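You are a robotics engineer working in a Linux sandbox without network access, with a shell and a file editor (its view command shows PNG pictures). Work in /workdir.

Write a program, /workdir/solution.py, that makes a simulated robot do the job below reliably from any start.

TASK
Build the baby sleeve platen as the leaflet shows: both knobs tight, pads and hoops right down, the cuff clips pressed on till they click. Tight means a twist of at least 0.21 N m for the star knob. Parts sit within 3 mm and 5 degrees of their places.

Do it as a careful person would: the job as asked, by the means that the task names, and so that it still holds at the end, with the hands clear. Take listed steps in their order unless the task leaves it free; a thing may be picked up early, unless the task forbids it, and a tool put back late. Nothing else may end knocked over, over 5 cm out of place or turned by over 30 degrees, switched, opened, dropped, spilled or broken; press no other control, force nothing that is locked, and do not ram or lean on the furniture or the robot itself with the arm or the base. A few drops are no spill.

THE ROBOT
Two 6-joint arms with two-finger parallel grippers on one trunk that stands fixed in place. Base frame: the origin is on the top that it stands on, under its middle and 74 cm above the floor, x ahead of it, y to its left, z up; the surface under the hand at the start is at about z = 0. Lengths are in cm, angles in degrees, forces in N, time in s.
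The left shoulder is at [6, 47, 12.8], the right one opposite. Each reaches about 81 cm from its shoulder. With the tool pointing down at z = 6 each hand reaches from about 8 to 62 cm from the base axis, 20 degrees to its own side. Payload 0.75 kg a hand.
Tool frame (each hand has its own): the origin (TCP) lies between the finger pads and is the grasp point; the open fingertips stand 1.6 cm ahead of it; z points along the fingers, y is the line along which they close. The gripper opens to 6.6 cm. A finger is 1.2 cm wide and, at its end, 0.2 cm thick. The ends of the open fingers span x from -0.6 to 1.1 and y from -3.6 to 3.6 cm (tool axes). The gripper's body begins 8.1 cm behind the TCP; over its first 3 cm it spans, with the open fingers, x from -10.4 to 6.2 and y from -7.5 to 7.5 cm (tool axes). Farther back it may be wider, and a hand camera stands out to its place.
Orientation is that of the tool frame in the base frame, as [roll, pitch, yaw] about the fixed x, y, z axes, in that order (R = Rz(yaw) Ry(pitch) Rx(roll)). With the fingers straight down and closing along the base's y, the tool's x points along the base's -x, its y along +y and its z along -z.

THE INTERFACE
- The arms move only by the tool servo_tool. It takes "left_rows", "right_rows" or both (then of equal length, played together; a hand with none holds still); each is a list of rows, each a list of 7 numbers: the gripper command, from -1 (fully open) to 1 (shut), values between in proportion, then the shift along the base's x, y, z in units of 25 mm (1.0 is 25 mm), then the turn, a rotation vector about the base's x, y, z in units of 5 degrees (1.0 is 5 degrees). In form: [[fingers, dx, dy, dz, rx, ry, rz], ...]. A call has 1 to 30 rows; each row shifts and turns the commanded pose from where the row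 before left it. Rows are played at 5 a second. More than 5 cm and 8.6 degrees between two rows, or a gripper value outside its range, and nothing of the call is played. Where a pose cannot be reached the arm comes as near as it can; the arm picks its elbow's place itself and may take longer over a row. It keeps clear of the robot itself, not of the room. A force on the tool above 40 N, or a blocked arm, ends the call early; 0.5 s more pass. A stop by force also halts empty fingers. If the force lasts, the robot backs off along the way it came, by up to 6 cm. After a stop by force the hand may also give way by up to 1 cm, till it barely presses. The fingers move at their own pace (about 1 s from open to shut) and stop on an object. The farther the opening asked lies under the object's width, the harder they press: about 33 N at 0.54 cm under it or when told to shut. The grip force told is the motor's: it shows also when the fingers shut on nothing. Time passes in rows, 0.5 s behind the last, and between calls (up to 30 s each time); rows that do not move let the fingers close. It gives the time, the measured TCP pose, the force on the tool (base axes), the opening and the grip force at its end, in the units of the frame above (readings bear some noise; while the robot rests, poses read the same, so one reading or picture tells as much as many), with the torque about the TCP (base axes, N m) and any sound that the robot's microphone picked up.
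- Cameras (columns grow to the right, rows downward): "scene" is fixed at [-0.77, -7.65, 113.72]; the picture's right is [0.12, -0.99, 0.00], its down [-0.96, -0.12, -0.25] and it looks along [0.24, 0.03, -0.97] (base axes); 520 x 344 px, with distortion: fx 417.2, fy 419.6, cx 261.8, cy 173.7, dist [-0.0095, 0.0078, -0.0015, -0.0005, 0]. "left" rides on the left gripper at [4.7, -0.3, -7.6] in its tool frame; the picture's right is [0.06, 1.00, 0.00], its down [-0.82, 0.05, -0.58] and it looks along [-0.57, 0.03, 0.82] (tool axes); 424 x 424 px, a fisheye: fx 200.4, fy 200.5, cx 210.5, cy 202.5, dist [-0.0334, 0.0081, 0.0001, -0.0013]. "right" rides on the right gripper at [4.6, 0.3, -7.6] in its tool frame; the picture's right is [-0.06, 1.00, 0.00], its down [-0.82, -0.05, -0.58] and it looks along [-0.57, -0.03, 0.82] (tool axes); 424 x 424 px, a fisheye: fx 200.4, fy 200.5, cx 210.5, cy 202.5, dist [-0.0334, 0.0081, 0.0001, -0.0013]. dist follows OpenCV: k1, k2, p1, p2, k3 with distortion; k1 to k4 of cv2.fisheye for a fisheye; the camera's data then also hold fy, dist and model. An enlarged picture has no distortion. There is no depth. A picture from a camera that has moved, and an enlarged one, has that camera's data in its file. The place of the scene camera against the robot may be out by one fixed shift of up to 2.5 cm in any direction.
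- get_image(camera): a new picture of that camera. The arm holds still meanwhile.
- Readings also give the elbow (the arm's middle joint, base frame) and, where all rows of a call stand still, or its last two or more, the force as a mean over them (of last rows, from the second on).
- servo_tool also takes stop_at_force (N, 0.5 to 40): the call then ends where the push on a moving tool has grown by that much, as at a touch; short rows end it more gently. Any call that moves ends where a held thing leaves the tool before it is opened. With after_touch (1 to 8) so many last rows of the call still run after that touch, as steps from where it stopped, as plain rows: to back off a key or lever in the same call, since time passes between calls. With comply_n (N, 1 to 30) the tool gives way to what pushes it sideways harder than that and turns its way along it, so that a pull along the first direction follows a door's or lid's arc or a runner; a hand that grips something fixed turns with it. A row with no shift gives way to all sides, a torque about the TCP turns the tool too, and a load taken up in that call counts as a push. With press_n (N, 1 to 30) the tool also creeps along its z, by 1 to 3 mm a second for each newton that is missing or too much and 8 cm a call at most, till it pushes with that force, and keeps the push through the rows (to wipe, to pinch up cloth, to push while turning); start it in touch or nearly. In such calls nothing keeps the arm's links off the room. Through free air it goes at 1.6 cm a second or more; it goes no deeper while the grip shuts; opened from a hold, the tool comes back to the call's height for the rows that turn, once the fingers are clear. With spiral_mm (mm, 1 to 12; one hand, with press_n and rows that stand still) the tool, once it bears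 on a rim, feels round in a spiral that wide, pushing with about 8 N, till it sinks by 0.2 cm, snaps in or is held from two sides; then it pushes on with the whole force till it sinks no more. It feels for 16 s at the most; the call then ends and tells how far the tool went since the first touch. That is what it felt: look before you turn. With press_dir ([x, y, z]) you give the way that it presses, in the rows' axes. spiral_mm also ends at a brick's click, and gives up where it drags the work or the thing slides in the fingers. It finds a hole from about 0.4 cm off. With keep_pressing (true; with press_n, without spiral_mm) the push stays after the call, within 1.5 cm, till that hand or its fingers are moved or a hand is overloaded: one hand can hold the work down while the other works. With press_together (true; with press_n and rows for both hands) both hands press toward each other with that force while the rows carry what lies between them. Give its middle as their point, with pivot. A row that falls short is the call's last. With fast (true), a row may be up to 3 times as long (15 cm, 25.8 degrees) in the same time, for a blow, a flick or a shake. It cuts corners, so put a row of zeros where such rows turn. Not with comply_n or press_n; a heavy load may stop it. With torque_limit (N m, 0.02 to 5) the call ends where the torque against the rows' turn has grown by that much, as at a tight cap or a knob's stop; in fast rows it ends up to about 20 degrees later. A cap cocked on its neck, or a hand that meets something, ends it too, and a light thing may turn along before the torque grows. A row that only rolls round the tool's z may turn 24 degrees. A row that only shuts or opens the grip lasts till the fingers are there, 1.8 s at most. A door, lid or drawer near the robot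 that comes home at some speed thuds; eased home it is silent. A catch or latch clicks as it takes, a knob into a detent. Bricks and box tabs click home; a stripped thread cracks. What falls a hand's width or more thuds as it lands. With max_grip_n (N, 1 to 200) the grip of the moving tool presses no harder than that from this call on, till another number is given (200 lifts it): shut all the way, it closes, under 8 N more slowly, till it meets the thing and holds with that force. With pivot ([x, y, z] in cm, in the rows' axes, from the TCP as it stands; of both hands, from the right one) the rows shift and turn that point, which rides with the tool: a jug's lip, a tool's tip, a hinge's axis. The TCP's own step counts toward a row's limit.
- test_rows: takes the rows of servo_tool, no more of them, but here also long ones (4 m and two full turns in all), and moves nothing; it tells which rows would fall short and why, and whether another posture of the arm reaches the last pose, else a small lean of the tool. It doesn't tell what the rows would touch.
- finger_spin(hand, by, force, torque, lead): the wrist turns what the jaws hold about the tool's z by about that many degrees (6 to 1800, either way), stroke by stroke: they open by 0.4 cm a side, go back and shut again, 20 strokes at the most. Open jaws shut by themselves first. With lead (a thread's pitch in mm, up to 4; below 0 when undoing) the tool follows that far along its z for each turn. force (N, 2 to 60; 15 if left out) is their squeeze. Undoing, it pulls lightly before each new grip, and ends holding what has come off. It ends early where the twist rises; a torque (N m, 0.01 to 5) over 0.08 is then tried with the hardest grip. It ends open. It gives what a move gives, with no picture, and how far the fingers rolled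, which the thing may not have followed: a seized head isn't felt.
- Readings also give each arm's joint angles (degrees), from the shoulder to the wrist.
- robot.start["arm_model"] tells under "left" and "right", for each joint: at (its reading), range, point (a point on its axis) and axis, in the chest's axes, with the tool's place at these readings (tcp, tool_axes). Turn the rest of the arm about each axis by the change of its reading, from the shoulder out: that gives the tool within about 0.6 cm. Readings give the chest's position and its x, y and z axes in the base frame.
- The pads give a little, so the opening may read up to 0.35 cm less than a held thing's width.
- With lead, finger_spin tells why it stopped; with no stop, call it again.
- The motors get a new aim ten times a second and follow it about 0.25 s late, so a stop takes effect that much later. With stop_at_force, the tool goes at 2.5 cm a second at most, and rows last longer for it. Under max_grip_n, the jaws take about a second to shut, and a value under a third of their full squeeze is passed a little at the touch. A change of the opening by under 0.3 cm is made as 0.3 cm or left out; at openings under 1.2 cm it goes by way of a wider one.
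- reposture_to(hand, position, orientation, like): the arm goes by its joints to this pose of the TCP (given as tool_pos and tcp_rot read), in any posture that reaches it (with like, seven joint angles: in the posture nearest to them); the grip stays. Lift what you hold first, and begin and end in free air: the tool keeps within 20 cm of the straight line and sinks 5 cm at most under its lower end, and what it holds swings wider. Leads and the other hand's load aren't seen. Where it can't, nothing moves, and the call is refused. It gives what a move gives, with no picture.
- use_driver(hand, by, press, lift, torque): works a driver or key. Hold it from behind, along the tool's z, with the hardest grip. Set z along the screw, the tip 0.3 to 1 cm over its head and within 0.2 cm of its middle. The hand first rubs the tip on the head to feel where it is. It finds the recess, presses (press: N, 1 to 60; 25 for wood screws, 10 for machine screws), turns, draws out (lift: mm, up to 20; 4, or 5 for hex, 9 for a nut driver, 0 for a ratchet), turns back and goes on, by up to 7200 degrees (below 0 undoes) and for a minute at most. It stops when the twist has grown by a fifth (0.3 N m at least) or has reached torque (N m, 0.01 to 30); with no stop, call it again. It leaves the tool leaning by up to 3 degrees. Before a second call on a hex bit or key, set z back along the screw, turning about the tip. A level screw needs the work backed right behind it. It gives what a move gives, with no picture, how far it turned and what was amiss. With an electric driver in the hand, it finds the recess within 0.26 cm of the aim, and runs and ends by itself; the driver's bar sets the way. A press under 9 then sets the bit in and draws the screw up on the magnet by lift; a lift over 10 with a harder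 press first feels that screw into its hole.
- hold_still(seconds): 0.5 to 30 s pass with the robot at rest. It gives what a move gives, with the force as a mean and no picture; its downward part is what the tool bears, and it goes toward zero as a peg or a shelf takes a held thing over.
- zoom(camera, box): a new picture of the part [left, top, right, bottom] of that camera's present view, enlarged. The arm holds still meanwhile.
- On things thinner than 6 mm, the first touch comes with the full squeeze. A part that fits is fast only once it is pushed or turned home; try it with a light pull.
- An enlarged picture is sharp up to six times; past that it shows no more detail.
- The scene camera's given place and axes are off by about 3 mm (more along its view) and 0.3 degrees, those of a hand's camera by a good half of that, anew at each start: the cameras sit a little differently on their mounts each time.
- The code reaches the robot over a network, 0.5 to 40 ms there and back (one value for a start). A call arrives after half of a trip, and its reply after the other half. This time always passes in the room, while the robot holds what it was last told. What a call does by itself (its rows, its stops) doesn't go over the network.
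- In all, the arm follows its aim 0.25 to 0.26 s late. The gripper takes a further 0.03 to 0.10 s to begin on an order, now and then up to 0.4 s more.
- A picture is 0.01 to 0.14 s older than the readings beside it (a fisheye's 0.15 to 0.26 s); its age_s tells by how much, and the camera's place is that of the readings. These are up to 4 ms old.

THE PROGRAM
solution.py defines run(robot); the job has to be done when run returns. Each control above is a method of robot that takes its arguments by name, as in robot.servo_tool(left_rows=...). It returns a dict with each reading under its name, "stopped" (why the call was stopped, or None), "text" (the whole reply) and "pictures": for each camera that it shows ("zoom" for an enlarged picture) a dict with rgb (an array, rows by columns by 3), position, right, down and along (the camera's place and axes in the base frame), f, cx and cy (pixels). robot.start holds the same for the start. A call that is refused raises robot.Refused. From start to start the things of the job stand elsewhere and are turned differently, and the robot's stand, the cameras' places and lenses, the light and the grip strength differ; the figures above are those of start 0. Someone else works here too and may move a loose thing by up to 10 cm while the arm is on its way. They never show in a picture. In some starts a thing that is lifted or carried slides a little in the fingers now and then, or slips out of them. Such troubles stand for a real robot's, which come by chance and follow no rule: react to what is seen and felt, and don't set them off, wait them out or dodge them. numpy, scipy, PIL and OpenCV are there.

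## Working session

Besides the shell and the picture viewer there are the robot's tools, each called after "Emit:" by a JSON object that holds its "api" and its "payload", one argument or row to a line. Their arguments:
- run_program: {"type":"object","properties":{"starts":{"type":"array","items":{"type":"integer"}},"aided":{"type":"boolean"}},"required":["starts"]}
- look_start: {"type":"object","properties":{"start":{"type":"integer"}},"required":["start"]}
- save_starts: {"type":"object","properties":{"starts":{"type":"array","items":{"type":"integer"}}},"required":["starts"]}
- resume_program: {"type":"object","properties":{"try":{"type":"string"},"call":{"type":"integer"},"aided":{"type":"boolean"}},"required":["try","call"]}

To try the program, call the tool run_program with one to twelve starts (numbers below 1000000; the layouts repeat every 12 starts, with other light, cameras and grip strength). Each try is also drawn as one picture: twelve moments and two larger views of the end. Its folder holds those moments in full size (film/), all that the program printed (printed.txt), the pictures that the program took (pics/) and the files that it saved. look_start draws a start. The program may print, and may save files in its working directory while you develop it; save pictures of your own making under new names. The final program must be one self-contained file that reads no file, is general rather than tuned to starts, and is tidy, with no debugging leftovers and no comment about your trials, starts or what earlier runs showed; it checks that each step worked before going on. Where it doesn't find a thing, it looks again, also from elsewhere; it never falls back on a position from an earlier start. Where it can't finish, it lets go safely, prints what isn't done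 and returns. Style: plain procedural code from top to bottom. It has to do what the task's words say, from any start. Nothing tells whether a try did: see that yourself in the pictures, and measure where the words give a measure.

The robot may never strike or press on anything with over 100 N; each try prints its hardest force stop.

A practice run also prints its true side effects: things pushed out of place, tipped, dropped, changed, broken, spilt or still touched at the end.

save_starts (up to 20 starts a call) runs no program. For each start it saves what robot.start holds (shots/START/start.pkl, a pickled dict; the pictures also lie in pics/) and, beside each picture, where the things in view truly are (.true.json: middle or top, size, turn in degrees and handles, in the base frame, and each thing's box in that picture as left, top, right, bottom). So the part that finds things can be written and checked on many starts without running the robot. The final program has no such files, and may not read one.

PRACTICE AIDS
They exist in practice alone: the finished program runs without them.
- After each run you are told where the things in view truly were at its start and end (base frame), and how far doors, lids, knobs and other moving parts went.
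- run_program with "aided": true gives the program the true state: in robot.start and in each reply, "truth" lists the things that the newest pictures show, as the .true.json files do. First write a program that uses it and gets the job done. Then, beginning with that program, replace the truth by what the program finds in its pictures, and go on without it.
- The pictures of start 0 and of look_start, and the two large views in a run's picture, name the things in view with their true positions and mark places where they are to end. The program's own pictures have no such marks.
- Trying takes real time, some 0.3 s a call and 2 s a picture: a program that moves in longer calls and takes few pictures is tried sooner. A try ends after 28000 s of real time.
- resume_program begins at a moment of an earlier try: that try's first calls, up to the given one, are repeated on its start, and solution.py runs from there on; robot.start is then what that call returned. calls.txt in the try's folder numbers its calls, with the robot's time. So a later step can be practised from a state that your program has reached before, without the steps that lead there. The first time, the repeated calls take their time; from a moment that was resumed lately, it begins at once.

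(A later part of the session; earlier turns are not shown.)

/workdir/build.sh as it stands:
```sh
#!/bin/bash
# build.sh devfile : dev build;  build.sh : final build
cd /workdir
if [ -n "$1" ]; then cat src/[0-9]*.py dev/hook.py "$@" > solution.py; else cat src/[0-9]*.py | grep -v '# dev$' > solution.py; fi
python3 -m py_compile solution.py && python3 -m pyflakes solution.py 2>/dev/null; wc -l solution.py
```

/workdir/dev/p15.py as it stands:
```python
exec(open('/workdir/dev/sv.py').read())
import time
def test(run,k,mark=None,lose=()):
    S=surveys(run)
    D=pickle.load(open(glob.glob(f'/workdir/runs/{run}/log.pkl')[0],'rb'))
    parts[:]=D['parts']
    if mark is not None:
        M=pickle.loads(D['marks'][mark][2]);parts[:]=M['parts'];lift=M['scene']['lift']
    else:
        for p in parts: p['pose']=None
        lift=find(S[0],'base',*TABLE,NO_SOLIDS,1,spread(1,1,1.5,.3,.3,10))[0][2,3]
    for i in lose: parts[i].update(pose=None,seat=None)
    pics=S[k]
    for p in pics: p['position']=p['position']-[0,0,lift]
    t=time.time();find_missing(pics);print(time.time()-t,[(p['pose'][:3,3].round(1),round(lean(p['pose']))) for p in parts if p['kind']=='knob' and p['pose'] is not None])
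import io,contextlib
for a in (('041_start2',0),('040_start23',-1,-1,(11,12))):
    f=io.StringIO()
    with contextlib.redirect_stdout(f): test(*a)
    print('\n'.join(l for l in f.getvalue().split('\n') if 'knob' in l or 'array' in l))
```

```bash
cd /workdir && cat src/60_plan.py; cat dev/sv.py dev/opt.py dev/e14.py dev/e20.py; cat dev/hook.py
```

```text
# ---------------------------------------------------------------- holds and seats

FINGERTIP = (0.36, 0, TIP)      # the middle between the fingertips, in the tool frame


def hold(width, point, yaw, pitch, cost=0.0, gape=2.0, lead=0.36, builds=True):
    """A way to take a part that is so wide: the tool's pose on it, with the fingertips' middle at the point.

    builds tells whether the part can be built in from this hold."""
    return dict(pose=pose(*point, yaw, pitch, 180) @ pose(-lead, 0, -TIP), width=width,
                gape=min(width + gape, OPEN), cost=cost, builds=builds)


def across(width, tip, places, ends=()):
    """Holds across a long part, with the fingertips so high: at places along it, and near its ends to move it."""
    return [hold(width, (x, 0, tip + 0.5 * np.sin(np.radians(abs(pitch)))), yaw, pitch, 0.7 * k + (pitch / 17) ** 2,
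                 1.6, builds=x in places and abs(pitch) <= 30)
            for k, x in enumerate(places + ends) for yaw in (0, 180) for pitch in (0, 15, -15, 30, -30, 42, -42)]


def clip_holds():
    """By the ends of the tab when it stands; by the ends of the body at any slant."""
    holds = [hold(2.46, (0, 0, 1.8), yaw, pitch, abs(pitch) / 8) for yaw in (0, 180) for pitch in (0, 15, -15)]
    for yaw, pitch in itertools.product((0, 180), (45, -45, 52, -52, 38, -38, 90, -90, 70, -70, 110, -110, 0, 20, -20)):
        tip = apply(pose(0, 0, 0.8, yaw, pitch), (0, 0, -0.3))
        holds.append(hold(5.2, tip, yaw, pitch, 1.0, builds=False))
    return holds


def knob_holds():
    """From above; and at a steep slant, to stand it up when it has fallen over."""
    holds = [hold(2.8, (0, 0, 1.0), yaw, pitch, (pitch / 20) ** 2, lead=0, builds=pitch == 0)
             for yaw in range(0, 360, 72) for pitch in (0, 20, -20, 40, -40)]
    for yaw, pitch, way in itertools.product(range(0, 360, 24), (32, 48, 82, 128, 136), (1, -1)):
        if pitch < 90 or yaw % 72 == 0:
            tip = apply(pose(0, 0, 1.5, yaw, pitch), (0, 0, -0.1 if pitch > 90 else -0.6))
            holds.append(hold(2.8, tip, yaw + 90 - 90 * way, way * pitch, 6.0, builds=False))
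    return holds


def riser_holds():
    """As it stands, and as it lies when it has fallen over."""
    lying = [way for way in across(3.0, 1.7, (), (0.0, 4.0, -4.0)) if way['pose'][2, 2] < -0.9]
    return across(2.8, 1.0, (2.0, -1.0), (6.0, -6.0)) + [dict(way, pose=inv(ON_SIDE) @ way['pose']) for way in lying]


HOLDS = dict(riser=riser_holds(), bed=across(4.0, 0.6, (-1.0, -4.0), (2.0, -8.0)),
             bar=across(2.4, 0.25, (0.0,), (4.0, -4.0)), pad=across(3.0, 0.48, (0.0,), (4.5, -4.5)),
             hoop=across(5.8, 0.3, (0.0,), (4.5, -4.5)), clip=clip_holds(), knob=knob_holds())


def pushes(x, top, gape):
    """Ways to press a built-in part down with the fingertips so far apart."""
    return [dict(hold(0, (x, 0, top), yaw, pitch, (pitch / 15) ** 2), gape=gape)
            for yaw in range(0, 360, 180 if gape else 45) for pitch in (0, 15, -15, 30, -30)]


FASTENINGS = dict(riser=pushes(5, RISER, 0), bed=pushes(8.4, BED, 0), bar=pushes(0, BAR, 0), pad=pushes(0, 0.9, 1.2),
                  hoop=pushes(0, 1.3, 4.9), **{kind: [way for way in HOLDS[kind] if way['builds']] for kind in ('knob', 'clip')})


def rakes(kind, top, x, half):
    """Ways to draw a part along with the open fingertips behind a long side: straight, or round its far corner.

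    The fingers turn the part when they are offset from its middle.  A rake has the tool's poses
    when it touches the part, at several slants, the run-up to them, and the arc of its pull."""
    ways, low = [], max(top - 1.1, 0.35)
    for inward, along in itertools.product((1, -1), (0, 1.8, 3.2, -1.8, -3.2)):
        side = pose(x, -inward * half, 0, inward * 90)
        hull = apply(inv(side), SHAPES[kind]['hull'])
        pivot = apply(side, (hull[:, 0].max(), hull[:, 1].min() if along > 0 else hull[:, 1].max(), 0))
        touches = [side @ pose(-(top - low) * np.tan(np.radians(slant + 14)), along, low, pitch=slant)
                   @ pose(yaw=flip, roll=180) @ pose(0.13 if flip else -0.86, 0, -TIP)
                   for slant in (0, 15, 30, 42, 48) for flip in (0, 180)]
        ways.append(dict(touches=np.array(touches), direction=side[:3, 0], run_up=0.8, gape=OPEN, pivot=pivot,
                         radius=apply(inv(side), pivot)[1] - along if along else np.inf))
    return ways


def tows():
    """The same for the base, which is too heavy to rake: the fingers grip a pin, and the base trails behind it."""
    ways = []
    for (x, y, _), course in itertools.product(PINS, range(0, 360, 30)):
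        direction = turn([0, 0, course])[:, 0]
        radius = (TRAIL ** 2 + x ** 2 + y ** 2) / np.cross((x, y, 0), direction)[2]
        touches = [pose(x, y, 3.7, yaw, pitch, 180) @ pose(-0.36) for yaw in range(0, 360, 30) for pitch in (0, 20, -20, 40, -40)]
        ways.append(dict(touches=np.array(touches), direction=direction, run_up=0.0, gape=2.6,
                         pivot=(x, y, 0) + radius * np.cross(UP, direction), radius=radius))
    return ways


def raked(way, length):
    """A part's motion, in its own frame, when the fingers draw it so far."""
    if way['radius'] == np.inf:
        return pose(*way['direction'] * length)
    return pose(*way['pivot'], np.degrees(length / way['radius'])) @ pose(*-way['pivot'])


TRAIL = 7.5             # how far from its middle the base rubs on the table, on the whole
RAKES = dict(base=tows(), riser=rakes('riser', RISER, 0, 1.4), bed=rakes('bed', RIM, -2.5, 2.0), bar=rakes('bar', BAR, 0, 1.2),
             pad=rakes('pad', 0.9, 0, 1.5), hoop=rakes('hoop', 1.3, 0, 2.9), knob=[], clip=[])


def seat_rule(seats, on, entry, keys, stages, slack=0.5, lead=0.0):
    """Where a kind goes (poses on the base) and what guides it there.

    Its guides take it at the keys (x, y on the part); it first meets them entry cm above
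    its seat, lead cm along its length.  It is lowered to each of the stages (heights) in
    turn, and may then be slack cm too high."""
    return dict(seats=seats, on=on, entry=entry, keys=np.c_[keys, np.zeros(len(keys))], stages=stages, slack=slack, lead=(lead, 0, 0))


BED_X, DECK = STUD_X - BED_HOLE, PLATE + RISER
RULES = dict(
    riser=seat_rule([pose(STUD_X - 8, y, PLATE) for y in ROWS], 'base', STUD_TOP - PLATE, [(8, 0), (1.7, 0)], (4.5, 3.1, 0), lead=8),
    bed=seat_rule([pose(BED_X, y, DECK) for y in ROWS], 'base', STUD_TOP - DECK, [(BED_HOLE, 0), (5.3, 0)], (1.5, 0), lead=BED_HOLE),
    bar=seat_rule([pose(STUD_X, 0, DECK + BED, 90)], 'base', STUD_TOP - DECK - BED, [(ROW_Y, 0), (-ROW_Y, 0)], (1.2, 0)),
    knob=seat_rule([pose(STUD_X, y, DECK + BED + BAR) for y in ROWS], 'base', STUD_TOP - DECK - BED - BAR, [(0, 0)], (0.55,), 0.3),
    pad=seat_rule([pose(BED_X + POCKET_X, y, DECK + FLOOR) for y in ROWS], 'bed', RIM - FLOOR, [(6, 0), (-6, 0)], (0.05,), 0.35),
    hoop=seat_rule([pose(BED_X + POCKET_X, y, DECK + BED) for y in ROWS], 'bed', RIM - BED + 0.3, [(7, 0), (-7, 0)], (0,)),
    clip=seat_rule([pose(BED_X + PEG_X, y, DECK + BED) for y in ROWS], 'bed', RIM - BED, [(0, 1.8), (0, -1.8)], (0.4,)))
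ORDER = list(RULES)
OVER = 8.0              # height of the hand over its work when it travels


def loose(kind):
    return [part for part in resting() if part['kind'] == kind and part['seat'] is None]


def built(kind):
    return [part for part in parts if part['kind'] == kind and part['seat'] is not None]


def finished(part):
    """Whether a built-in part is home, or has been tried often enough."""
    return part['home'] or part['tries'] >= 3


def free_seats(kind):
    return [seat for seat in RULES[kind]['seats'] if all(size(gap(seat, part['seat'])[:3]) > 2 for part in built(kind))]


def support_of(kind, seat, among=parts):
    supports = [part for part in among if part['kind'] == RULES[kind]['on'] and in_platen(part)]
    return min(supports, key=lambda part: 0 if part['seat'] is None else abs(part['seat'][1, 3] - seat[1, 3]))


def platen(site, steps):
    """The platen as it will stand at the site when so many kinds of part are built in."""
    return [dict(kind='base', pose=site, seat=None)] + [dict(kind=kind, pose=site @ seat, seat=seat)
                                                        for kind in ORDER[:steps] for seat in RULES[kind]['seats']]


# ---------------------------------------------------------------- planning

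setbacks = {}           # extra costs of the holds that have failed, by kind, hand and hold


def pose_costs(hand, poses, opening, solids, touched=NO_SOLIDS):
    """How awkward each tool pose is, with the way down to it; infinite where it can't be taken.

    Only the fingertips may come near the table and the touched solids."""
    q, over = solve(hand, poses), solve(hand, pose(z=OVER) @ poses)
    free = np.minimum(leeway(hand, q), leeway(hand, over))
    good = (free > 0.4) & (poses[:, 2, 2] < -0.55)
    costs = np.full(len(poses), np.inf)
    if good.any():
        balls = gripper_balls(opening)
        room = np.min([clearance(hand, q[good], solids, balls, table=False), clearance(hand, over[good], solids, balls) - 1,
                       clearance(hand, q[good], touched, balls[balls[:, 3] > 0.2])], 0)
        stretch = np.linalg.norm(poses[good, :3, 3] - arms[hand]['shoulder'], axis=1)
        costs[good] = np.where(room > 0.2, 3 * ramp(room, 1.5, 0) + 4 * ramp(free[good], 8, 0) ** 2 + stretch / 25, np.inf)
    return costs


def hold_costs(kind, poses, solids, touched=NO_SOLIDS, building=False):
    """Costs of holding a part at each of the poses: an array by pose, hand and hold."""
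    poses = np.reshape(poses, (-1, 4, 4))
    costs = np.full((len(poses), 2, len(HOLDS[kind])), np.inf)
    for (i, hand), (k, way) in itertools.product(enumerate(HANDS), enumerate(HOLDS[kind])):
        if len(poses) and (way['builds'] or not building):
            costs[:, i, k] = (pose_costs(hand, poses @ way['pose'], way['gape'], solids, touched)
                              + way['cost'] * (1 if building else 0.3) + setbacks.get((kind, hand, k), 0))
    return costs


def fixed_solids(*but):
    return np.concatenate([solids_of(resting(*but)), trunk_solids()])


def seat_costs(part, seat, site):
    """Costs of building a part in at a seat: an array by the seat's equal poses, hand and hold."""
    kind = part['kind']
    standing = platen(site, ORDER.index(kind))
    support = support_of(kind, seat, standing)
    others = [other_part for other_part in standing if other_part is not support] + built(kind)
    solids = np.concatenate([solids_of(others), solids_of([the('leaflet')] if the('leaflet')['pose'] is not None else []), trunk_solids()])
    return hold_costs(kind, alike(kind, raised(site @ seat, RULES[kind]['stages'][-1])), solids, solids_of([support]), building=True)


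def hulls_at(kind, poses):
    return np.einsum('...hi,pi->...ph', poses[..., :3, :3], SHAPES[kind]['hull']) + poses[..., None, :3, 3]


def footprint(site):
    """The room over the table that the finished platen takes, and that the base passes on its way there."""
    return np.array([placed(block(-16.5, 10.75, -7.7, 7.7, -1, 8), site), placed(block(-10.75, 10.75, -7.5, 7.5, -1, 8), the('base')['pose'])])


def free_places(part, site):
    """A spread of poses at which a part can be put down, away from other parts and the platen's site."""
    kind, shape = part['kind'], SHAPES[part['kind']]
    solids = np.concatenate([fixed_solids(part), placed(footprint(site), pose(), 1.5)])
    spots = lattice((15, 51, -48, 48, 0, 0), 3)
    rests = [pose()]
    if lean(part['pose']) > 45:
        rests = [TIPPING] if kind == 'riser' else rests + [S for rest in shape['rests'][1:2] for S in alike(kind, rest)]
    turns = np.array([pose(yaw=yaw) @ rest @ pose(*-middle(kind) * (1, 1, 0))
                      for rest in rests for yaw in range(0, 360 // (shape['symmetry'] if len(rests) == 1 else 1), 30)])
    poses = np.array([pose(*spot) for spot in spots])[:, None] @ turns
    room = np.array([np.minimum(distances(hull, solids), inside_sides(hull) - 2).min(-1) for hull in hulls_at(kind, poses)])
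    liking = room.clip(max=5) - np.abs(spots[:, :1] - 32) / 30
    chosen = []
    for x, y in itertools.product((21, 33, 45), range(-42, 43, 12)):
        near = np.nonzero((np.abs(spots[:, :2] - (x, y)) <= 6).all(1))[0]
        chosen += [poses[near[s], t] for t, s in enumerate(liking[near].argmax(0)) if room[near[s], t] > 1.2]
    return np.reshape(chosen, (-1, 4, 4))


def cheapest(plans):
    return min(plans, key=lambda plan: plan['cost'], default=dict(cost=np.inf))


def best_carry(part, total, targets, final):
    """The cheapest of the carries, whose costs are given by target, hand and hold."""
    k, i, j = np.unravel_index(total.argmin(), total.shape)
    return dict(cost=total.min(), part=part, hand=HANDS[i], hold=j, target=targets[k], final=final)


def plan_direct(part, seat, site):
    """The carry that takes a part straight to a seat."""
    total = hold_costs(part['kind'], part['pose'], fixed_solids(part))[0] + seat_costs(part, seat, site)
    return best_carry(part, total, alike(part['kind'], seat), True)


def plan_staged(part, site, taking):
    """The carry to a place on the table from which the part gets to a seat best; taking are the holds' first costs."""
    kind, places = part['kind'], free_places(part, site)
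    if not len(places) or taking.min() == np.inf:
        return dict(cost=np.inf)
    there = hold_costs(kind, places, np.concatenate([fixed_solids(part), solids_of(platen(site, ORDER.index(kind) + 1))]))
    onward = np.min([seat_costs(part, seat, site).min(0) for seat in free_seats(kind)], 0)
    for _ in range(3):
        from_place = np.minimum((there + onward).min((1, 2)) + 8, 100)
        by_place = there + from_place[:, None, None]
        onward = np.minimum(onward, by_place.min(0))
    return best_carry(part, taking + by_place, places, False)


def plan_rake(part, judge, solids):
    """The best way to draw a part along the table past the solids; judge gives the costs of an array of its poses."""
    kind, T, lengths, plans = part['kind'], part['pose'], np.array([1.5, 2.5, 3.5, 4.5, 6, 7.5, 9, 11, 13]), []
    ends = np.reshape([T @ raked(way, length) for way in RAKES[kind] for length in lengths], (-1, 4, 4))
    verdicts = judge(ends).reshape(-1, len(lengths))
    for (way, ends, verdict), hand in itertools.product(zip(RAKES[kind], ends.reshape(-1, len(lengths), 4, 4), verdicts), HANDS):
        starts = T @ pose(*-way['run_up'] * way['direction']) @ way['touches']
        first = pose_costs(hand, starts, way['gape'], solids, solids_of([part])) + 4 * (1 + starts[:, 2, 2])
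        if first.min() == np.inf or verdict.min() == np.inf:
            continue
        hulls = hulls_at(kind, np.array([T, *ends]))
        room, to_trunk = distances(hulls, solids).min(-1), distances(hulls, trunk_solids()).min(-1)
        grazing = ramp(np.minimum.accumulate(room[1:]), min(0.6, room[0] - 0.4), -1.0)
        clear = (grazing < 1) & (np.minimum.accumulate(to_trunk[1:]) > min(0.6, to_trunk[0] - 0.4))
        last = pose_costs(hand, (ends[:, None] @ way['touches']).reshape(-1, 4, 4), way['gape'], solids).reshape(len(ends), -1)
        outcome = np.where(clear, verdict + 2 * ramp(room[1:], 2.5, 0.5) + 8 * grazing + lengths / 6, np.inf)
        total = first + 0.3 * np.maximum.accumulate(last) + outcome[:, None] + (way['radius'] != np.inf)
        k, j = np.unravel_index(total.argmin(), total.shape)
        plans.append(dict(cost=total.min() + setbacks.get((kind, hand, 'rake'), 0), part=part, hand=hand, hold='rake', rake=way,
                          touch=way['touches'][j], length=lengths[k], target=ends[k]))
    return cheapest(plans)


def plan_fetch(part, site):
    """A move that gets a loose part out of the way, or to where it can be built in from."""
    kind, solids = part['kind'], fixed_solids(part)
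    plan = plan_staged(part, site, hold_costs(kind, part['pose'], solids)[0])
    if plan['cost'] < np.inf:
        return plan

    def judge(poses):
        gain = poses[:, 0, 3] - part['pose'][0, 3]
        return np.minimum(hold_costs(kind, poses, solids).min((1, 2)), np.where(gain > 1, 40 - gain, np.inf))
    return plan_rake(part, judge, solids)


def site_costs(sites):
    """For each of an array of poses of the base, the cost of the seat that is hardest to reach, and of beds near the trunk."""
    costs = []
    for kind in ORDER:
        for seat in RULES[kind]['seats']:
            goals = sites[:, None] @ np.array(alike(kind, seat))
            costs.append(hold_costs(kind, goals, trunk_solids(), building=True).reshape(len(sites), -1).min(1))
    room = distances(hulls_at('bed', sites[:, None] @ np.array(RULES['bed']['seats'])), trunk_solids()).min((1, 2))
    return np.max(costs, 0) + np.where(room > 1.0, 4 * ramp(room, 2.5, 1.0), np.inf)


def plan_site():
    """The move that the base needs for all its seats to be within reach, or None."""
    base = the('base')
    present = site_costs(base['pose'][None])[0]
    print('  site', round(present, 1))  # dev
    if present < 7.5:
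        return None

    def judge(sites):
        gain = sites[:, 0, 3] - base['pose'][0, 3]
        return np.minimum(2 * site_costs(sites), np.where(gain > 1, 60 - gain, np.inf))
    plan = plan_rake(base, judge, trunk_solids())
    return plan if plan['cost'] < 2 * present + 5 else None


def in_the_way(part, site):
    """Whether a loose part lies where the platen will be, or would be hard to take beside it."""
    kind, base = part['kind'], the('base')
    room = distances(hulls_at(kind, part['pose']), footprint(site)).min()
    if room > 8:
        return False
    solids = np.concatenate([fixed_solids(part, base), solids_of([dict(base, pose=site)])])
    alone, beside = (hold_costs(kind, part['pose'], np.concatenate([solids, more])).min()
                     for more in (NO_SOLIDS, solids_of(platen(site, ORDER.index(kind) + 1))))
    return beside > alone + 4 or (room < 0.8 and (kind != 'riser' or site is not base['pose']))


def out_of_reach(part):
    return hold_costs(part['kind'], part['pose'], fixed_solids(part)).min() == np.inf


def preparations():
    """Moves to make while the base is bare: clear its site, draw it there, and fetch what can't be gripped."""
    siting = plan_site()
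    site = the('base')['pose'] if siting is None else siting['target']
    everything = [part for kind in ORDER for part in loose(kind)]
    yield from (plan_fetch(part, site) for part in everything if in_the_way(part, site))
    if siting:
        yield siting
    yield from (plan_fetch(part, site) for part in everything if out_of_reach(part))


def plan_fastening(part):
    """The best way to press or screw a built-in part home."""
    kind = part['kind']
    beneath = [p for p in resting() if in_platen(p) and (p['seat'] is None or abs(p['seat'][1, 3] - part['seat'][1, 3]) < 6)]
    return cheapest(dict(cost=pose_costs(hand, (part['pose'] @ way['pose'])[None], way['gape'], fixed_solids(*beneath), solids_of(beneath))[0]
                         + way['cost'] + setbacks.get((kind, hand, ('fasten', k)), 0), part=part, hand=hand, hold=('fasten', k), way=way)
                    for hand in HANDS for k, way in enumerate(FASTENINGS[kind]))


def plan_move(kind):
    """The next move, when it is the turn of this kind."""
    site = the('base')['pose']
    for part in (part for some in ORDER for part in loose(some) if perched(part)):
        plan = cheapest(plan_direct(part, seat, site) for seat in free_seats(kind) if part['kind'] == kind)
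        plan = plan if plan['cost'] < np.inf else plan_fetch(part, site)
        if plan['cost'] < np.inf:
            return plan
    for part in built(kind):
        if not finished(part):
            return plan_fastening(part)
    for plan in () if built('riser') else preparations():
        if plan['cost'] < np.inf:
            return plan
    plans = [plan_direct(part, seat, site) for part in loose(kind) for seat in free_seats(kind)]
    costs = np.minimum([plan['cost'] for plan in plans], 50)
    print('  plan', kind, costs.round(1))  # dev
    if costs.min(initial=50) < 50:
        return plans[np.argmin(costs + 0.9 * costs[::-1] * (len(costs) == 4))]
    return cheapest(plan_fetch(part, site) for part in loose(kind))
# helpers: load scene surveys of a run from its pics folder
import sys,glob,json,os
exec(open('/workdir/dev/v.py').read().split("if __name__")[0])
def surveys(run):
    d=glob.glob(f'/workdir/runs/{run}*/pics')[0];out=[];cur=None
    for f in sorted(glob.glob(d+'/*.json'),key=lambda f:int(os.path.basename(f).split('_')[0])):
        if 'true' in f: continue
        n,cam=os.path.basename(f)[:-5].split('_')
        if int(n)==0: continue
        if cam=='scene': cur=[];out.append(cur)
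        elif cam!='zoom': cur=None
        if cur is not None:
            p={k:(np.array(v) if isinstance(v,list) else v) for k,v in json.load(open(f)).items()}
            p['rgb']=cv2.imread(f[:-5]+'.png')[:,:,::-1].copy();cur.append(p)
    g=white_gains(out[0][0]['rgb'])
    return [[balanced(p,g) for p in S] for S in out]
PATIENCE = 10
job = run


def run(robot):
    import sys
    global set_up
    robot = Counted(robot)
    out, sys.stdout = sys.stdout, open('out.txt', 'w', buffering=1)
    if 'STATE' in globals():
        set_up = restore
    try:
        job(robot)
    except Stop:
        pass
    finally:
        save()
        sys.stdout = out
        print('next', next_kind(), [(p['kind'], p['tries']) for p in parts if p['kind'] in RULES and not (p['home'] and p['tries'] == 1)])
def run(robot):
    import sys
    robot = Counted(robot)
    out, sys.stdout = sys.stdout, open('out.txt', 'w', buffering=1)
    set_up(robot)
    try:
        search(robot)
        for kind in KINDS:
            for n, part in enumerate(loose(kind)):
                costs = hold_costs(kind, part['pose'], fixed_solids(part))[0]
                if costs.min() == np.inf:
                    continue
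                was = part['pose']
                # knock it over
                if kind == 'knob':
                    rest = SHAPES['knob']['rests'][1]
                else:
                    rest = pose(0, -1.4, roll=54) @ pose(0, 1.4)
                    HOLDS['riser'] += across(2.8, 1.9, (), (0.0,))
                places = np.array([P @ pose(yaw=y) @ rest for P in free_places(part, the('base')['pose']) for y in ((0, 72, 144, 216, 288) if kind == 'knob' else (0,))])
                total = hold_costs(kind, part['pose'], fixed_solids(part)) + hold_costs(kind, places, fixed_solids(part))
                plan = best_carry(part, total, places, False)
                if plan['cost'] == np.inf:
                    print('Trying no way'); continue
                try:
                    carry_out(robot, plan)
                    if kind == 'knob' and n == 1:
                        places = np.array([P @ pose(z=2.3, roll=180) @ pose(yaw=y) for P in free_places(dict(part, pose=was), the('base')['pose']) for y in (0, 72, 144, 216, 288)])
                        total = hold_costs(kind, part['pose'], fixed_solids(part)) + hold_costs(kind, places, fixed_solids(part))
                        carry_out(robot, best_carry(part, total, places, False))
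                    if kind == 'riser':
                        part['source'] = plan['target'][:3, 3] + [0, 0, 0] + 3 * unit(plan['target'][:3, 1] * [1, 1, 0])
                    truths(robot, '', kind)
                except Trouble as t:
                    print('Trying', t)
                    draw_back(robot)
                part['pose'] = None
                checkpoint('fallen')
                for k in range(6):
                    try:
                        draw_back(robot)
                        if missing(): search(robot)
                        empty_hands(robot)
                        if k > 1 and lean(part['pose']) < 5: break
                        plan = plan_fetch(part, the('base')['pose'])
                        carry_out(robot, plan)
                        look(robot, plan['hand'])
                        truths(robot, '', kind)
                    except Trouble as t:
                        print('Trying', t)
    finally:
        save()
        sys.stdout = out
KINDS = ('knob', 'riser')


# ---- dev hooks
import pickle, time
np.set_printoptions(suppress=True, precision=2, linewidth=200)
LOG = []
SAVE_PICS = True


def draw_fit(p, fits, blockers=(), sc=1.5, reach=.1):
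    im = cv2.resize(p['rgb'][:, :, ::-1], None, fx=sc, fy=sc, interpolation=cv2.INTER_CUBIC)
    solids = np.concatenate([p['robot'], np.reshape(blockers, (-1, 6, 4))] + [placed(SHAPES[k]['solids'], T @ S, -.03) for shapes, T in fits for k, S in shapes])
    for shapes, T in fits:
        for k, S in shapes:
            i, pt, uv, n = seen_edges(p, SHAPES[k], T @ S, solids)
            i, f, n, s, ok = match_edges(p, SHAPES[k], T @ S, solids, reach)
            good = ok & (np.linalg.norm(f - uv, axis=1) < np.hypot(.8, .035 * s))
            for u, g in zip(uv, good):
                cv2.circle(im, (int(((u[0] + .5) * sc - .5) * 16), int(((u[1] + .5) * sc - .5) * 16)), 12, (0, 255, 255) if g else (255, 0, 255), -1, cv2.LINE_AA, 4)
    return im


def record(what, hand, pics, fits, blockers=(), **kw):
    n = len(LOG)
    LOG.append(dict(what=what, hand=hand, fits=fits, blockers=blockers, t=now['t'], truth=now.get('truth'), **kw,
                    pics=[{k: v for k, v in p.items() if k != 'img'} for p in pics] if SAVE_PICS else None))
    print('    [rec %d t=%.0f cpu=%.0f]' % (n, now['t'], time.process_time()))


def save():
    pickle.dump(dict(marks=MARKS, log=LOG, gains=gains, arms=arms, belief=belief, parts=parts), open('log.pkl', 'wb'))


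import copy, base64, zlib
CALLS = [0]
MARKS = []
STOP_AFTER, STOP_AT = 9999, None


class Stop(Exception):
    pass


class Counted:
    def __init__(self, robot):
        self.robot, self.start, self.Refused = robot, robot.start, robot.Refused

    def __getattr__(self, name):
        def call(**kw):
            CALLS[0] += 1
            return getattr(self.robot, name)(**kw)
        return call


def checkpoint(name, **extra):
    A = {h: dict(a, lens={k: (v.shape if k == 'rgb' else v) for k, v in a['lens'].items()}) for h, a in arms.items()}
    MARKS.append((name, CALLS[0], pickle.dumps(dict(arms=A, belief=belief, parts=parts, gains=gains, scene=scene, extra=extra, calls=CALLS[0],
                                                    now={k: v for k, v in now.items() if k != 'pictures'}))))
    print('  MARK', len(MARKS) - 1, name, 'call', CALLS[0])
    if len(MARKS) > STOP_AFTER or name == STOP_AT:
        raise Stop()


def restore(robot):
    D = pickle.loads(zlib.decompress(base64.b64decode(STATE)))
    now.update(D['now']); now.update(robot.start)
    for a in D['arms'].values():
        a['lens']['rgb'] = np.zeros(a['lens']['rgb'], np.uint8)
    arms.update(D['arms']); belief.update(D['belief']); parts[:] = D['parts']; gains.update(D['gains']); scene.update(D['scene'])
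    CALLS[0] = D['calls']
    if len(belief['doubt']) == 26: belief['doubt'] = np.pad(belief['doubt'], (0, 3)); unsettle(.5)
    for p in parts: p.setdefault('home', True); p.setdefault('sway', 0.0); p.setdefault('tries', 0); p.setdefault('fast', False); p.setdefault('source', None)
    for a in arms.values(): a.setdefault('busy', False)
    return D['extra']


def show(*hands):
    print('   NOW', [l for l in now['text'].split('\n') if not l.startswith(('left_', 'right_', 'chest', 't:'))], *[(now[h + '_wrist_force'], now[h + '_ft_torque'], now[h + '_grip_width']) for h in hands])


def truths(robot, cam, kind=''):
    T = now.get('truth')
    for t in ((T['things'] if isinstance(T, dict) else T) if T else []):
        if kind in t['name'].split()[-1]:
            print('   TRUE', t['name'], t['centre'], t['yaw'], t['tilt'], t['foot_top_z'])


def remarks(hand):
    lines = [l for l in now['text'].split('\n') if l.strip() and not l.startswith(('left_', 'right_', 'chest', 't:', 'left joints allow', 'right joints allow', 'stops so far'))]
    if lines:
        print('   REMARK', hand, joints(hand).round(), (arms[hand]['aim'] - joints(hand)).round(1), ' | '.join(lines)[:400])
```

```bash
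cd /workdir && sed -i 's/^    S=surveys(run)$/    forget_errors();S=surveys(run)/' dev/p15.py && ./build.sh dev/opt.py dev/e14.py && time python3 dev/p15.py 2>&1 | tail -40
```

```text
2458 solution.py
Traceback (most recent call last):
  File "/workdir/dev/p15.py", line 19, in <module>
    with contextlib.redirect_stdout(f): test(*a)
                                        ~~~~^^^^
  File "/workdir/dev/p15.py", line 15, in test
    t=time.time();find_missing(pics);print(time.time()-t,[(p['pose'][:3,3].round(1),round(lean(p['pose']))) for p in parts if p['kind']=='knob' and p['pose'] is not None])
                  ~~~~~~~~~~~~^^^^^^
  File "<string>", line 1381, in find_missing
  File "<string>", line 928, in resting
  File "<string>", line 923, in carried
  File "<string>", line 923, in <genexpr>
KeyError: 'left'
real	0m4.975s
user	0m4.166s
sys	0m0.186s
```

```bash
cd /workdir && cat src/20_vision.py
```

```text
# ---------------------------------------------------------------- pictures

def project(pic, points):
    d = points - pic['position']
    x, y, z = d @ pic['right'], d @ pic['down'], d @ pic['along']
    k = pic.get('dist')
    if pic.get('model') == 'fisheye':
        r = np.hypot(x, y) + 1e-9
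        t = np.arctan2(r, z)
        scale = t * (1 + k[0] * t ** 2 + k[1] * t ** 4 + k[2] * t ** 6 + k[3] * t ** 8) / r
        x, y = x * scale, y * scale
    else:
        z = np.maximum(z, 1e-3)
        x, y = x / z, y / z
        if k is not None:
            r2 = np.minimum(x * x + y * y, 2.0)
            scale = 1 + k[0] * r2 + k[1] * r2 ** 2 + k[4] * r2 ** 3
            x, y = (x * scale + 2 * k[2] * x * y + k[3] * (r2 + 2 * x * x),
                    y * scale + 2 * k[3] * x * y + k[2] * (r2 + 2 * y * y))
    return np.stack([pic['cx'] + pic['f'] * x, pic['cy'] + pic.get('fy', pic['f']) * y], -1) - 0.5


def in_view(pic, uv, margin=2.0):
    height, width = pic['rgb'].shape[:2]
    u, v = uv[..., 0], uv[..., 1]
    seen = (u > margin) & (u < width - 1 - margin) & (v > margin) & (v < height - 1 - margin)
    if pic.get('model') == 'fisheye':
        seen &= np.hypot(u - pic['cx'], v - pic['cy']) < 0.495 * width - margin
    return seen


def hidden(eye, points, solids):
    """Which points lie behind one of the solids, seen from the eye."""
    if not len(solids) or not len(points):
        return np.zeros(len(points), bool)
    normals = solids[..., :3].reshape(-1, 3)
    room = (solids[..., 3].ravel() - normals @ eye)[None]
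    rate = (points - eye) @ normals.T
    rate[np.abs(rate) < 1e-9] = 1e-9
    at = room / rate
    shape = (len(points),) + solids.shape[:2]
    enter = np.where(rate < 0, at, -9.0).reshape(shape).max(2)
    leave = np.where(rate > 0, at, 9.0).reshape(shape).min(2)
    return (np.maximum(enter, 0) < np.minimum(leave, 1)).any(1)


def table_colour(rgb):
    """Median colour of the teal top in a picture, or None."""
    f = rgb.reshape(-1, 3)[::7].astype(np.float32) + 1
    r, g, b = f.T
    teal = (g > 1.25 * r) & (b > 1.15 * r) & (b < 1.2 * g) & (b > 0.8 * g) & (g > 50)
    return np.median(f[teal], 0) if teal.sum() > 150 else None


def ramp(value, zero, one):
    return np.clip((value - zero) / (one - zero), 0, 1)


def likeness(rgb, colour):
    """How much white-balanced pixels look like the named colour, 0 to 1."""
    logs = np.log(np.maximum(rgb, 0) + 4)
    a, b = logs[..., 0] - logs[..., 1], logs[..., 2] - logs[..., 1]
    if colour == 'blue':
        return ramp(b, 0.12, 0.28) * ramp(a, 0.2, 0.0)
    if colour == 'red':
        return ramp(a, 0.25, 0.55) * ramp(b, -0.9, -0.6)
    if colour == 'green':
        return ramp(b, -0.18, -0.38) * ramp(a, -0.15, -0.3)
    if colour == 'yellow':
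        return ramp(b, -0.45, -0.85) * ramp(a, -0.3, -0.12) * ramp(a, 0.6, 0.4)
    if colour == 'any':
        return 1 - likeness(rgb, 'teal')
    if colour == 'teal':
        return ramp(a, -0.2, -0.33) * ramp(np.abs(b), 0.28, 0.15)
    neutral = ramp(a, -0.32, -0.15) * ramp(a, 0.4, 0.22) * ramp(np.abs(b), 0.36, 0.22)
    if colour == 'black':
        return np.maximum(neutral * np.maximum(ramp(rgb[..., 1], 105, 80), 0.6 * ramp(rgb[..., 1], 200, 160)), ramp(rgb.max(-1), 65, 50))
    return neutral * ramp(rgb[..., 1], 62, 85)


def balanced(pic, gains, robot=()):
    """The picture with a white-balanced copy of its pixels, and the robot's solids in its way."""
    return dict(pic, img=(pic['rgb'] * gains).astype(np.float32), robot=np.reshape(robot, (-1, 6, 4)))


def white_gains(rgb):
    table = table_colour(rgb)
    return np.ones(3) if table is None else np.array([0.64, 1.0, 1.0]) * table[1] / table


def sample(img, uv):
    uv = uv.astype(np.float32)
    return cv2.remap(img, uv[..., 0], uv[..., 1], cv2.INTER_LINEAR, borderMode=cv2.BORDER_REPLICATE)


# ---------------------------------------------------------------- edge fitting

def seen_edges(pic, shape, T, solids):
    """Indices, places, pixels and outward picture normals of a shape's edge points that are in view."""
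    edges, R, eye = shape['edges'], T[:3, :3], pic['position']
    points = apply(T, edges[:, :3])
    to_eye = unit(eye - points)
    first = np.sum(to_eye * (edges[:, 6:9] @ R.T), 1)
    second = np.sum(to_eye * (edges[:, 9:12] @ R.T), 1)
    away = (edges[:, 9:12] + edges[:, 6:9] * (edges[:, 12:13] % 2 == OUTLINE)) @ R.T
    uv = project(pic, points)
    seen = np.where(edges[:, 12] % 2 == OUTLINE, (first > 0) != (second > 0), first > 0.15)
    seen &= (to_eye @ pic['along'] < -0.3) & in_view(pic, uv, 4)
    outline = seen & (edges[:, 12] == OUTLINE)
    seen[outline] = ~hidden(eye, (points + 0.1 * away - 6 * to_eye)[outline], placed(shape['solids'], T))
    index = np.nonzero(seen)[0]
    index = index[~hidden(eye, points[index], solids)]
    points, uv = points[index], uv[index]
    tangent = unit(project(pic, points + 0.01 * edges[index, 3:6] @ R.T) - uv)
    normal = np.c_[-tangent[:, 1], tangent[:, 0]]
    outward = project(pic, points + 0.01 * away[index]) - uv
    normal *= np.where(np.sum(outward * normal, 1) < 0, -1, 1)[:, None]
    return index, points, uv, normal


def match_edges(pic, shape, T, solids, reach):
    """Search across each visible edge point for the picture's edge, within reach (cm).

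    Gives the points' indices, the pixels found, the normals, the pixels per cm, and
    a mask of the points that found an edge."""
    index, points, uv, normal = seen_edges(pic, shape, T, solids)
    if not len(index):
        return index, uv, normal, np.zeros(0), np.zeros(0, bool)
    d = points - pic['position']
    scale = pic['f'] / (np.linalg.norm(d, axis=1) if pic.get('model') == 'fisheye' else d @ pic['along'])
    span = np.clip(reach * scale, 1.5, 45)[:, None]
    pitch = 0.5 if span.max() < 10 else 1.0
    offsets = np.arange(-np.ceil(span.max()) - 4, np.ceil(span.max()) + 4.1, pitch)
    across = uv[:, None] + offsets[None, :, None] * normal[:, None]
    tangent = np.c_[normal[:, 1], -normal[:, 0]][:, None]
    profile = sum(sample(pic['img'], across + k * tangent) for k in (-1.3, 0, 1.3)) / 3
    slope = np.linalg.norm(gaussian_filter1d(profile, 0.8 / pitch, axis=1, order=1, mode='nearest'), axis=2) / pitch
    own, sorts = likeness(profile, shape['colour']), shape['edges'][index, 12:13]
    lit = own * profile.sum(2)
    lit *= own.max(1, keepdims=True) / (lit.max(1, keepdims=True) + 1e-6)       # a top face is brighter than its sides
    own = np.where(sorts == FACE, lit, own)
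    inside, outside = np.roll(own, int(2.5 / pitch), 1), np.roll(own, -int(2.5 / pitch), 1)
    fitting = inside * (1.25 - outside)
    weight = np.where(sorts >= POST, 0.8, fitting)
    peak = (slope >= np.roll(slope, 1, 1)) & (slope > np.roll(slope, -1, 1)) & (np.abs(offsets) <= span)
    score = np.where(peak & (slope > 2.0), np.sqrt(slope), 0) * weight * np.exp(-0.6 * (offsets / span) ** 2)
    best = np.clip(score.argmax(1), 1, len(offsets) - 2)
    rows = np.arange(len(index))
    before, top, after = (slope[rows, best + k] for k in (-1, 0, 1))
    found = offsets[best] + pitch * np.clip(0.5 * (before - after) / np.minimum(before - 2 * top + after, -1e-6), -1, 1)
    return index, uv + found[:, None] * normal, normal, scale, score[rows, best] > 0.35


def edge_rows(pic, points, found, normal, origin):
    """Residuals (pixels) and their change with a step of the body about the origin."""
    uv = project(pic, points)
    slope = np.stack([np.sum((project(pic, points + 0.001 * e) - uv) * normal, 1) for e in np.eye(3)], 1) / 0.001
    return np.sum((found - uv) * normal, 1), np.hstack([slope, np.radians(np.cross(points - origin, slope))])


def fit_bodies(pics, bodies, start, doubt, blockers, reaches):
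    """Pose of a group of bodies, near start with this covariance.

    A body is a list of (kind, pose within the group), and the covariance of its play against
    the group.  Gives the pose, its covariance, the share and the number of the visible edge
    points that agree with it, and the step that each body has made within its play."""
    stiff, blockers = np.linalg.inv(doubt), np.reshape(blockers, (-1, 6, 4))
    shapes = [(k, SHAPES[kind], S) for k, (body, _) in enumerate(bodies) for kind, S in body]
    plays = np.reshape([play for _, play in bodies], (-1, 6, 6))
    T, steps = start.copy(), np.zeros((len(bodies), 6))
    for reach in reaches:
        own = [placed(shape['solids'], moved(T, steps[k]) @ S, -0.03) for k, shape, S in shapes]
        matches, visible = [], 0
        for pic, (k, shape, S) in itertools.product(pics, shapes):
            solids = np.concatenate([pic['robot'], blockers, *own])
            index, found, normal, scale, ok = match_edges(pic, shape, moved(T, steps[k]) @ S, solids, reach)
            visible += len(index)
            if ok.any():
                matches.append((k, pic, apply(S, shape['edges'][index[ok], :3]), found[ok], normal[ok], scale[ok]))
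        if not matches:
            return T, doubt, 0.0, 0, steps
        for tighten in (0.5, 0.3, 0.2, 0.12):
            firmness, pull, count = np.zeros_like(plays), np.zeros_like(steps), 0
            for k, pic, points, found, normal, scale in matches:
                miss, rows = edge_rows(pic, apply(moved(T, steps[k]), points), found, normal, T[:3, 3])
                noise = np.hypot(0.25, 0.008 * scale)
                width = np.maximum(1.5 * noise, tighten * reach * scale)
                weight = 1 / (1 + (miss / width) ** 2) ** 2 / np.maximum(noise, width / 3) ** 2 / 9
                firmness[k] += rows.T @ (rows * weight[:, None])
                pull[k] += rows.T @ (weight * (miss + rows @ steps[k]))
                count += int(np.sum(np.abs(miss) < np.hypot(0.8, 0.035 * scale)))
            give = np.linalg.inv(np.eye(6) + firmness @ plays)
            firmness, pull = give @ firmness, np.einsum('kij,kj->ki', give, pull)
            info = stiff + firmness.sum(0)
            step = np.linalg.solve(info, pull.sum(0) + stiff @ gap(T, start))
            T, steps = moved(T, step), np.einsum('kij,kj->ki', plays, pull - firmness @ step)
    return T, np.linalg.inv(info), count / visible, count, steps


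def fit_pose(pics, shapes, start, doubt, blockers, reaches):
    """The same for one rigid body, without the steps."""
    return fit_bodies(pics, [(shapes, np.zeros((6, 6)))], start, doubt, blockers, reaches)[:4]


# ---------------------------------------------------------------- finding things

GRID = 0.3      # cell size of the views from above


def middle(kind):
    points = corners(kind).reshape(-1, 3)
    return (points.min(0) + points.max(0)) / 2


def alike(kind, T):
    """The poses in which a part looks just as it does at T."""
    count = SHAPES[kind]['symmetry']
    return [T @ pose(yaw=360 * k / count) for k in range(count)]


def laid(kind, T):
    """The nearest pose in which the part lies on the table."""
    rest = max((S for rest in SHAPES[kind]['rests'] for S in alike(kind, rest)), key=lambda R: round(R[2, :3] @ T[2, :3], 6))
    M = T[:3, :3] @ rest[:3, :3].T
    S = pose(yaw=np.degrees(np.arctan2(M[1, 0] - M[0, 1], M[0, 0] + M[1, 1]))) @ rest
    S[:2, 3] += (apply(T, middle(kind)) - apply(S, middle(kind)))[:2]
    return S


def settled(kind, T):
    """The pose of a part that is seen at T: on the table, unless it clearly lies on something."""
    S = laid(kind, T)
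    return S if abs(apply(T, middle(kind)) - apply(S, middle(kind)))[2] < 0.45 and size(gap(S, T)[3:]) < (16 if kind == 'knob' else 5) else T


def top_view(pics, low, high, height):
    """Colours of a level plane on a grid from low to high (nan where no picture shows it), and the grid."""
    x, y = np.meshgrid(*(np.arange(a, b, GRID) for a, b in zip(low, high)), indexing='ij')
    points = np.stack([x, y, np.full_like(x, height)], -1)
    view = np.full(points.shape, np.nan, np.float32)
    for pic in pics:
        uv = project(pic, points)
        seen = in_view(pic, uv) & ((points - pic['position']) @ pic['along'] > 1)
        view[seen] = sample(pic['img'], uv)[seen]
    return view, points


def shadow(pic, grid, solids):
    """Which points of a grid the solids hide."""
    coarse = grid[::2, ::2]
    mask = hidden(pic['position'], coarse.reshape(-1, 3), solids).reshape(coarse.shape[:2])
    return mask.repeat(2, 0).repeat(2, 1)[:grid.shape[0], :grid.shape[1]]


def in_sight(pic, kind, T, blockers):
    """The share of a part that a picture shows."""
    points = apply(T, SHAPES[kind]['hull'])
    seen = in_view(pic, project(pic, points)) & ((points - pic['position']) @ pic['along'] > 1)
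    return np.mean(seen & ~hidden(pic['position'], points, np.concatenate([pic['robot'], placed(blockers, pose(), -0.1)])))


def coverage(pics, kind, T, blockers):
    """How well a part at T and the patch of its colour in the pictures cover each other, 0 to 1."""
    shape, centre, both, either = SHAPES[kind], apply(T, middle(kind)), 0, 1e-6
    reach = np.linalg.norm(shape['hull'] - middle(kind), axis=1).max() + 0.6
    for pic in pics:
        along = unit(centre - pic['position'])
        across = unit(np.cross(along, pic['down']))
        plane = centre + lattice((-reach, reach, -reach, reach, 0, 0), reach / 24) @ [across, np.cross(along, across), along]
        plane = plane[in_view(pic, project(pic, plane))]
        if len(plane):
            beyond = plane + reach * unit(plane - pic['position'])
            inside = hidden(pic['position'], beyond, placed(shape['solids'], T))
            counts = ~hidden(pic['position'], plane, pic['robot']) & (inside | ~hidden(pic['position'], beyond, blockers))
            if kind == 'knob' and apply(inv(T), pic['position'])[2] < 1:
                inside &= ~hidden(pic['position'], beyond, placed(STEM, T))
            coloured = likeness(sample(pic['img'], project(pic, plane)[None])[0], shape['colour'])
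            both += (coloured * inside)[counts].sum()
            either += np.maximum(coloured, inside)[counts].sum()
    return both / either


def distinct_rests(kind):
    """The rests of a part that differ in outline."""
    return SHAPES[kind]['rests'][:1 if kind == 'riser' else None]


def stencil(kind, T):
    """Weights for the part's footprint and for a band of ground round it, centred on the origin."""
    outline = apply(T, corners(kind))[..., :2] / GRID
    half = np.ceil(np.abs(outline).max((0, 1)) + 2.2 / GRID).astype(int)
    inside = np.zeros(2 * half + 1, np.uint8)
    for box in outline:
        cv2.fillConvexPoly(inside, cv2.convexHull(np.round((box + half)[:, ::-1] * 16).astype(np.int32)), 1, shift=4)
    away = cv2.distanceTransform(1 - inside, cv2.DIST_L2, 3) * GRID
    return [(mask / mask.sum()).astype(np.float32) for mask in (inside, (away > 0.7) & (away < 2.0))]


def likely_poses(pics, kind, low, high, taken, count):
    """Poses on the table at which the colours suit the part, best first; taken are other things' solids."""
    shape, height = SHAPES[kind], SHAPES[kind]['boxes'][0, 4:].mean()
    view, points = top_view(pics, low, high, height)
    unknown = ~np.isfinite(view[..., 0]) | shadow(pics[0], points, pics[0]['robot'])
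    other = shadow(pics[0], points, taken)
    view = np.nan_to_num(view)
    ground = np.maximum(likeness(view, 'teal'), other)
    maps = [np.where(unknown, 0.4, m).astype(np.float32) for m in (likeness(view, shape['colour']) * ~other, ground)]
    step = np.clip(60 / np.abs(shape['boxes']).max(), 4, 18)
    turns = [pose(yaw=yaw) @ rest for rest in distinct_rests(kind) for yaw in np.arange(0, 360 / shape['symmetry'], step)]
    best, which = np.zeros(other.shape, np.float32), np.zeros(other.shape, int)
    for k, T in enumerate(turns):
        score = np.prod([cv2.filter2D(m, -1, w, borderType=cv2.BORDER_REPLICATE) for m, w in zip(maps, stencil(kind, T))], 0)
        which[score > best] = k
        best = np.maximum(best, score)
    found = []
    while len(found) < count and best.max() > (0.18 if kind in ('base', 'leaflet') else 0.27):
        i, j = np.unravel_index(best.argmax(), best.shape)
        found.append(pose(*points[i, j, :2]) @ turns[which[i, j]])
        cv2.circle(best, (int(j), int(i)), int(max(2.5, 0.5 * np.abs(shape['boxes']).max()) / GRID), 0, -1)
    return found


def variants(kind, T):
    """Poses that look much like T from above."""
    centre, facing, poses = apply(T, middle(kind)), heading(T @ pose(yaw=90)) - 90, []
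    for rest in distinct_rests(kind):
        yaws = range(0, 72 if abs(rest[2, 2]) > 0.9 else 360, 24) if kind == 'knob' else (0, 180)
        poses += [pose(yaw=facing + yaw) @ rest for yaw in yaws]
    return [pose(*(centre - apply(S, middle(kind)))[:2]) @ S for S in poses]


def overlap(kind, T, solids):
    """Whether a part at T would lie well inside any of the solids."""
    points = np.vstack([lattice(box, 0.7) for box in SHAPES[kind]['boxes']])
    return len(solids) > 0 and distances(apply(T, points), solids).min() < -0.25


def find(pics, kind, low, high, taken, count, doubt):
    """Poses of up to count parts of a kind that lie on the table between low and high, best first."""
    fits = []
    for T in likely_poses(pics, kind, low, high, taken, count + 2):
        near = [pic for pic in pics if in_view(pic, project(pic, apply(T, SHAPES[kind]['hull']))).any()]
        tries = [fit_pose(near, [(kind, pose())], S, doubt, taken, (1.2, 0.6, 0.3, 0.15, 0.1)) for S in variants(kind, T)]
        covers = [coverage(near, kind, fit[0], taken) for fit in tries]
        (T, _, share, number), cover = max(zip(tries, covers), key=lambda pair: pair[0][2] + 3 * pair[1])
        shown = in_sight(pics[0], kind, T, taken)
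        print('  find', kind, apply(T, middle(kind)).round(1), round(lean(T)), round(heading(T)), round(share, 2), number, round(cover, 2), round(shown, 2))  # dev
        if share > (0.5 if kind == 'leaflet' or cover > 0.8 else 0.65) and number > 20 and shown > 0.6 and not overlap(kind, T, taken):
            fits.append((share, T))
    found = []
    for _, T in sorted(fits, key=lambda fit: -fit[0]):
        if not any(overlap(kind, T, placed(SHAPES[kind]['solids'], S, 0.4)) for S in found):
            found.append(T)
    return found[:count]
```

```bash
cd /workdir && sed -i "s/^    parts\[:\]=D\['parts'\]$/    parts[:]=D['parts'];arms.update(D['arms']);[a.update(load=None) for a in arms.values()]/" dev/p15.py && time python3 dev/p15.py 2>&1 | tail -40
```

```text
  find knob [41.7 34.2  1.1] 0 68 0.81 224 0.87 1.0
  find knob [ 38.9 -55.9   1.1] 0 86 0.78 213 0.88 1.0
  find knob [35.   5.6  1.4] 82 109 0.51 29 0.96 0.75
  find knob [ 43.9 -17.5   1.4] 82 131 0.42 39 0.99 0.75
32.705567836761475 [(array([41.7, 34.2,  0. ]), 0), (array([ 38.9, -55.9,   0. ]), 0)]
  find knob [ 26.9 -38.8   1.4] 82 172 0.81 35 0.97 0.81
  find knob [ 26.3 -50.6   1.4] 81 -62 0.44 44 0.99 0.75
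  find knob [ 20.1 -24.3   1.4] 82 -62 0.57 33 0.96 0.75
  find knob [  8.7 -24.6   1.4] 81 -57 0.43 31 0.92 0.81
real	0m55.449s
user	1m8.112s
sys	0m1.523s
```

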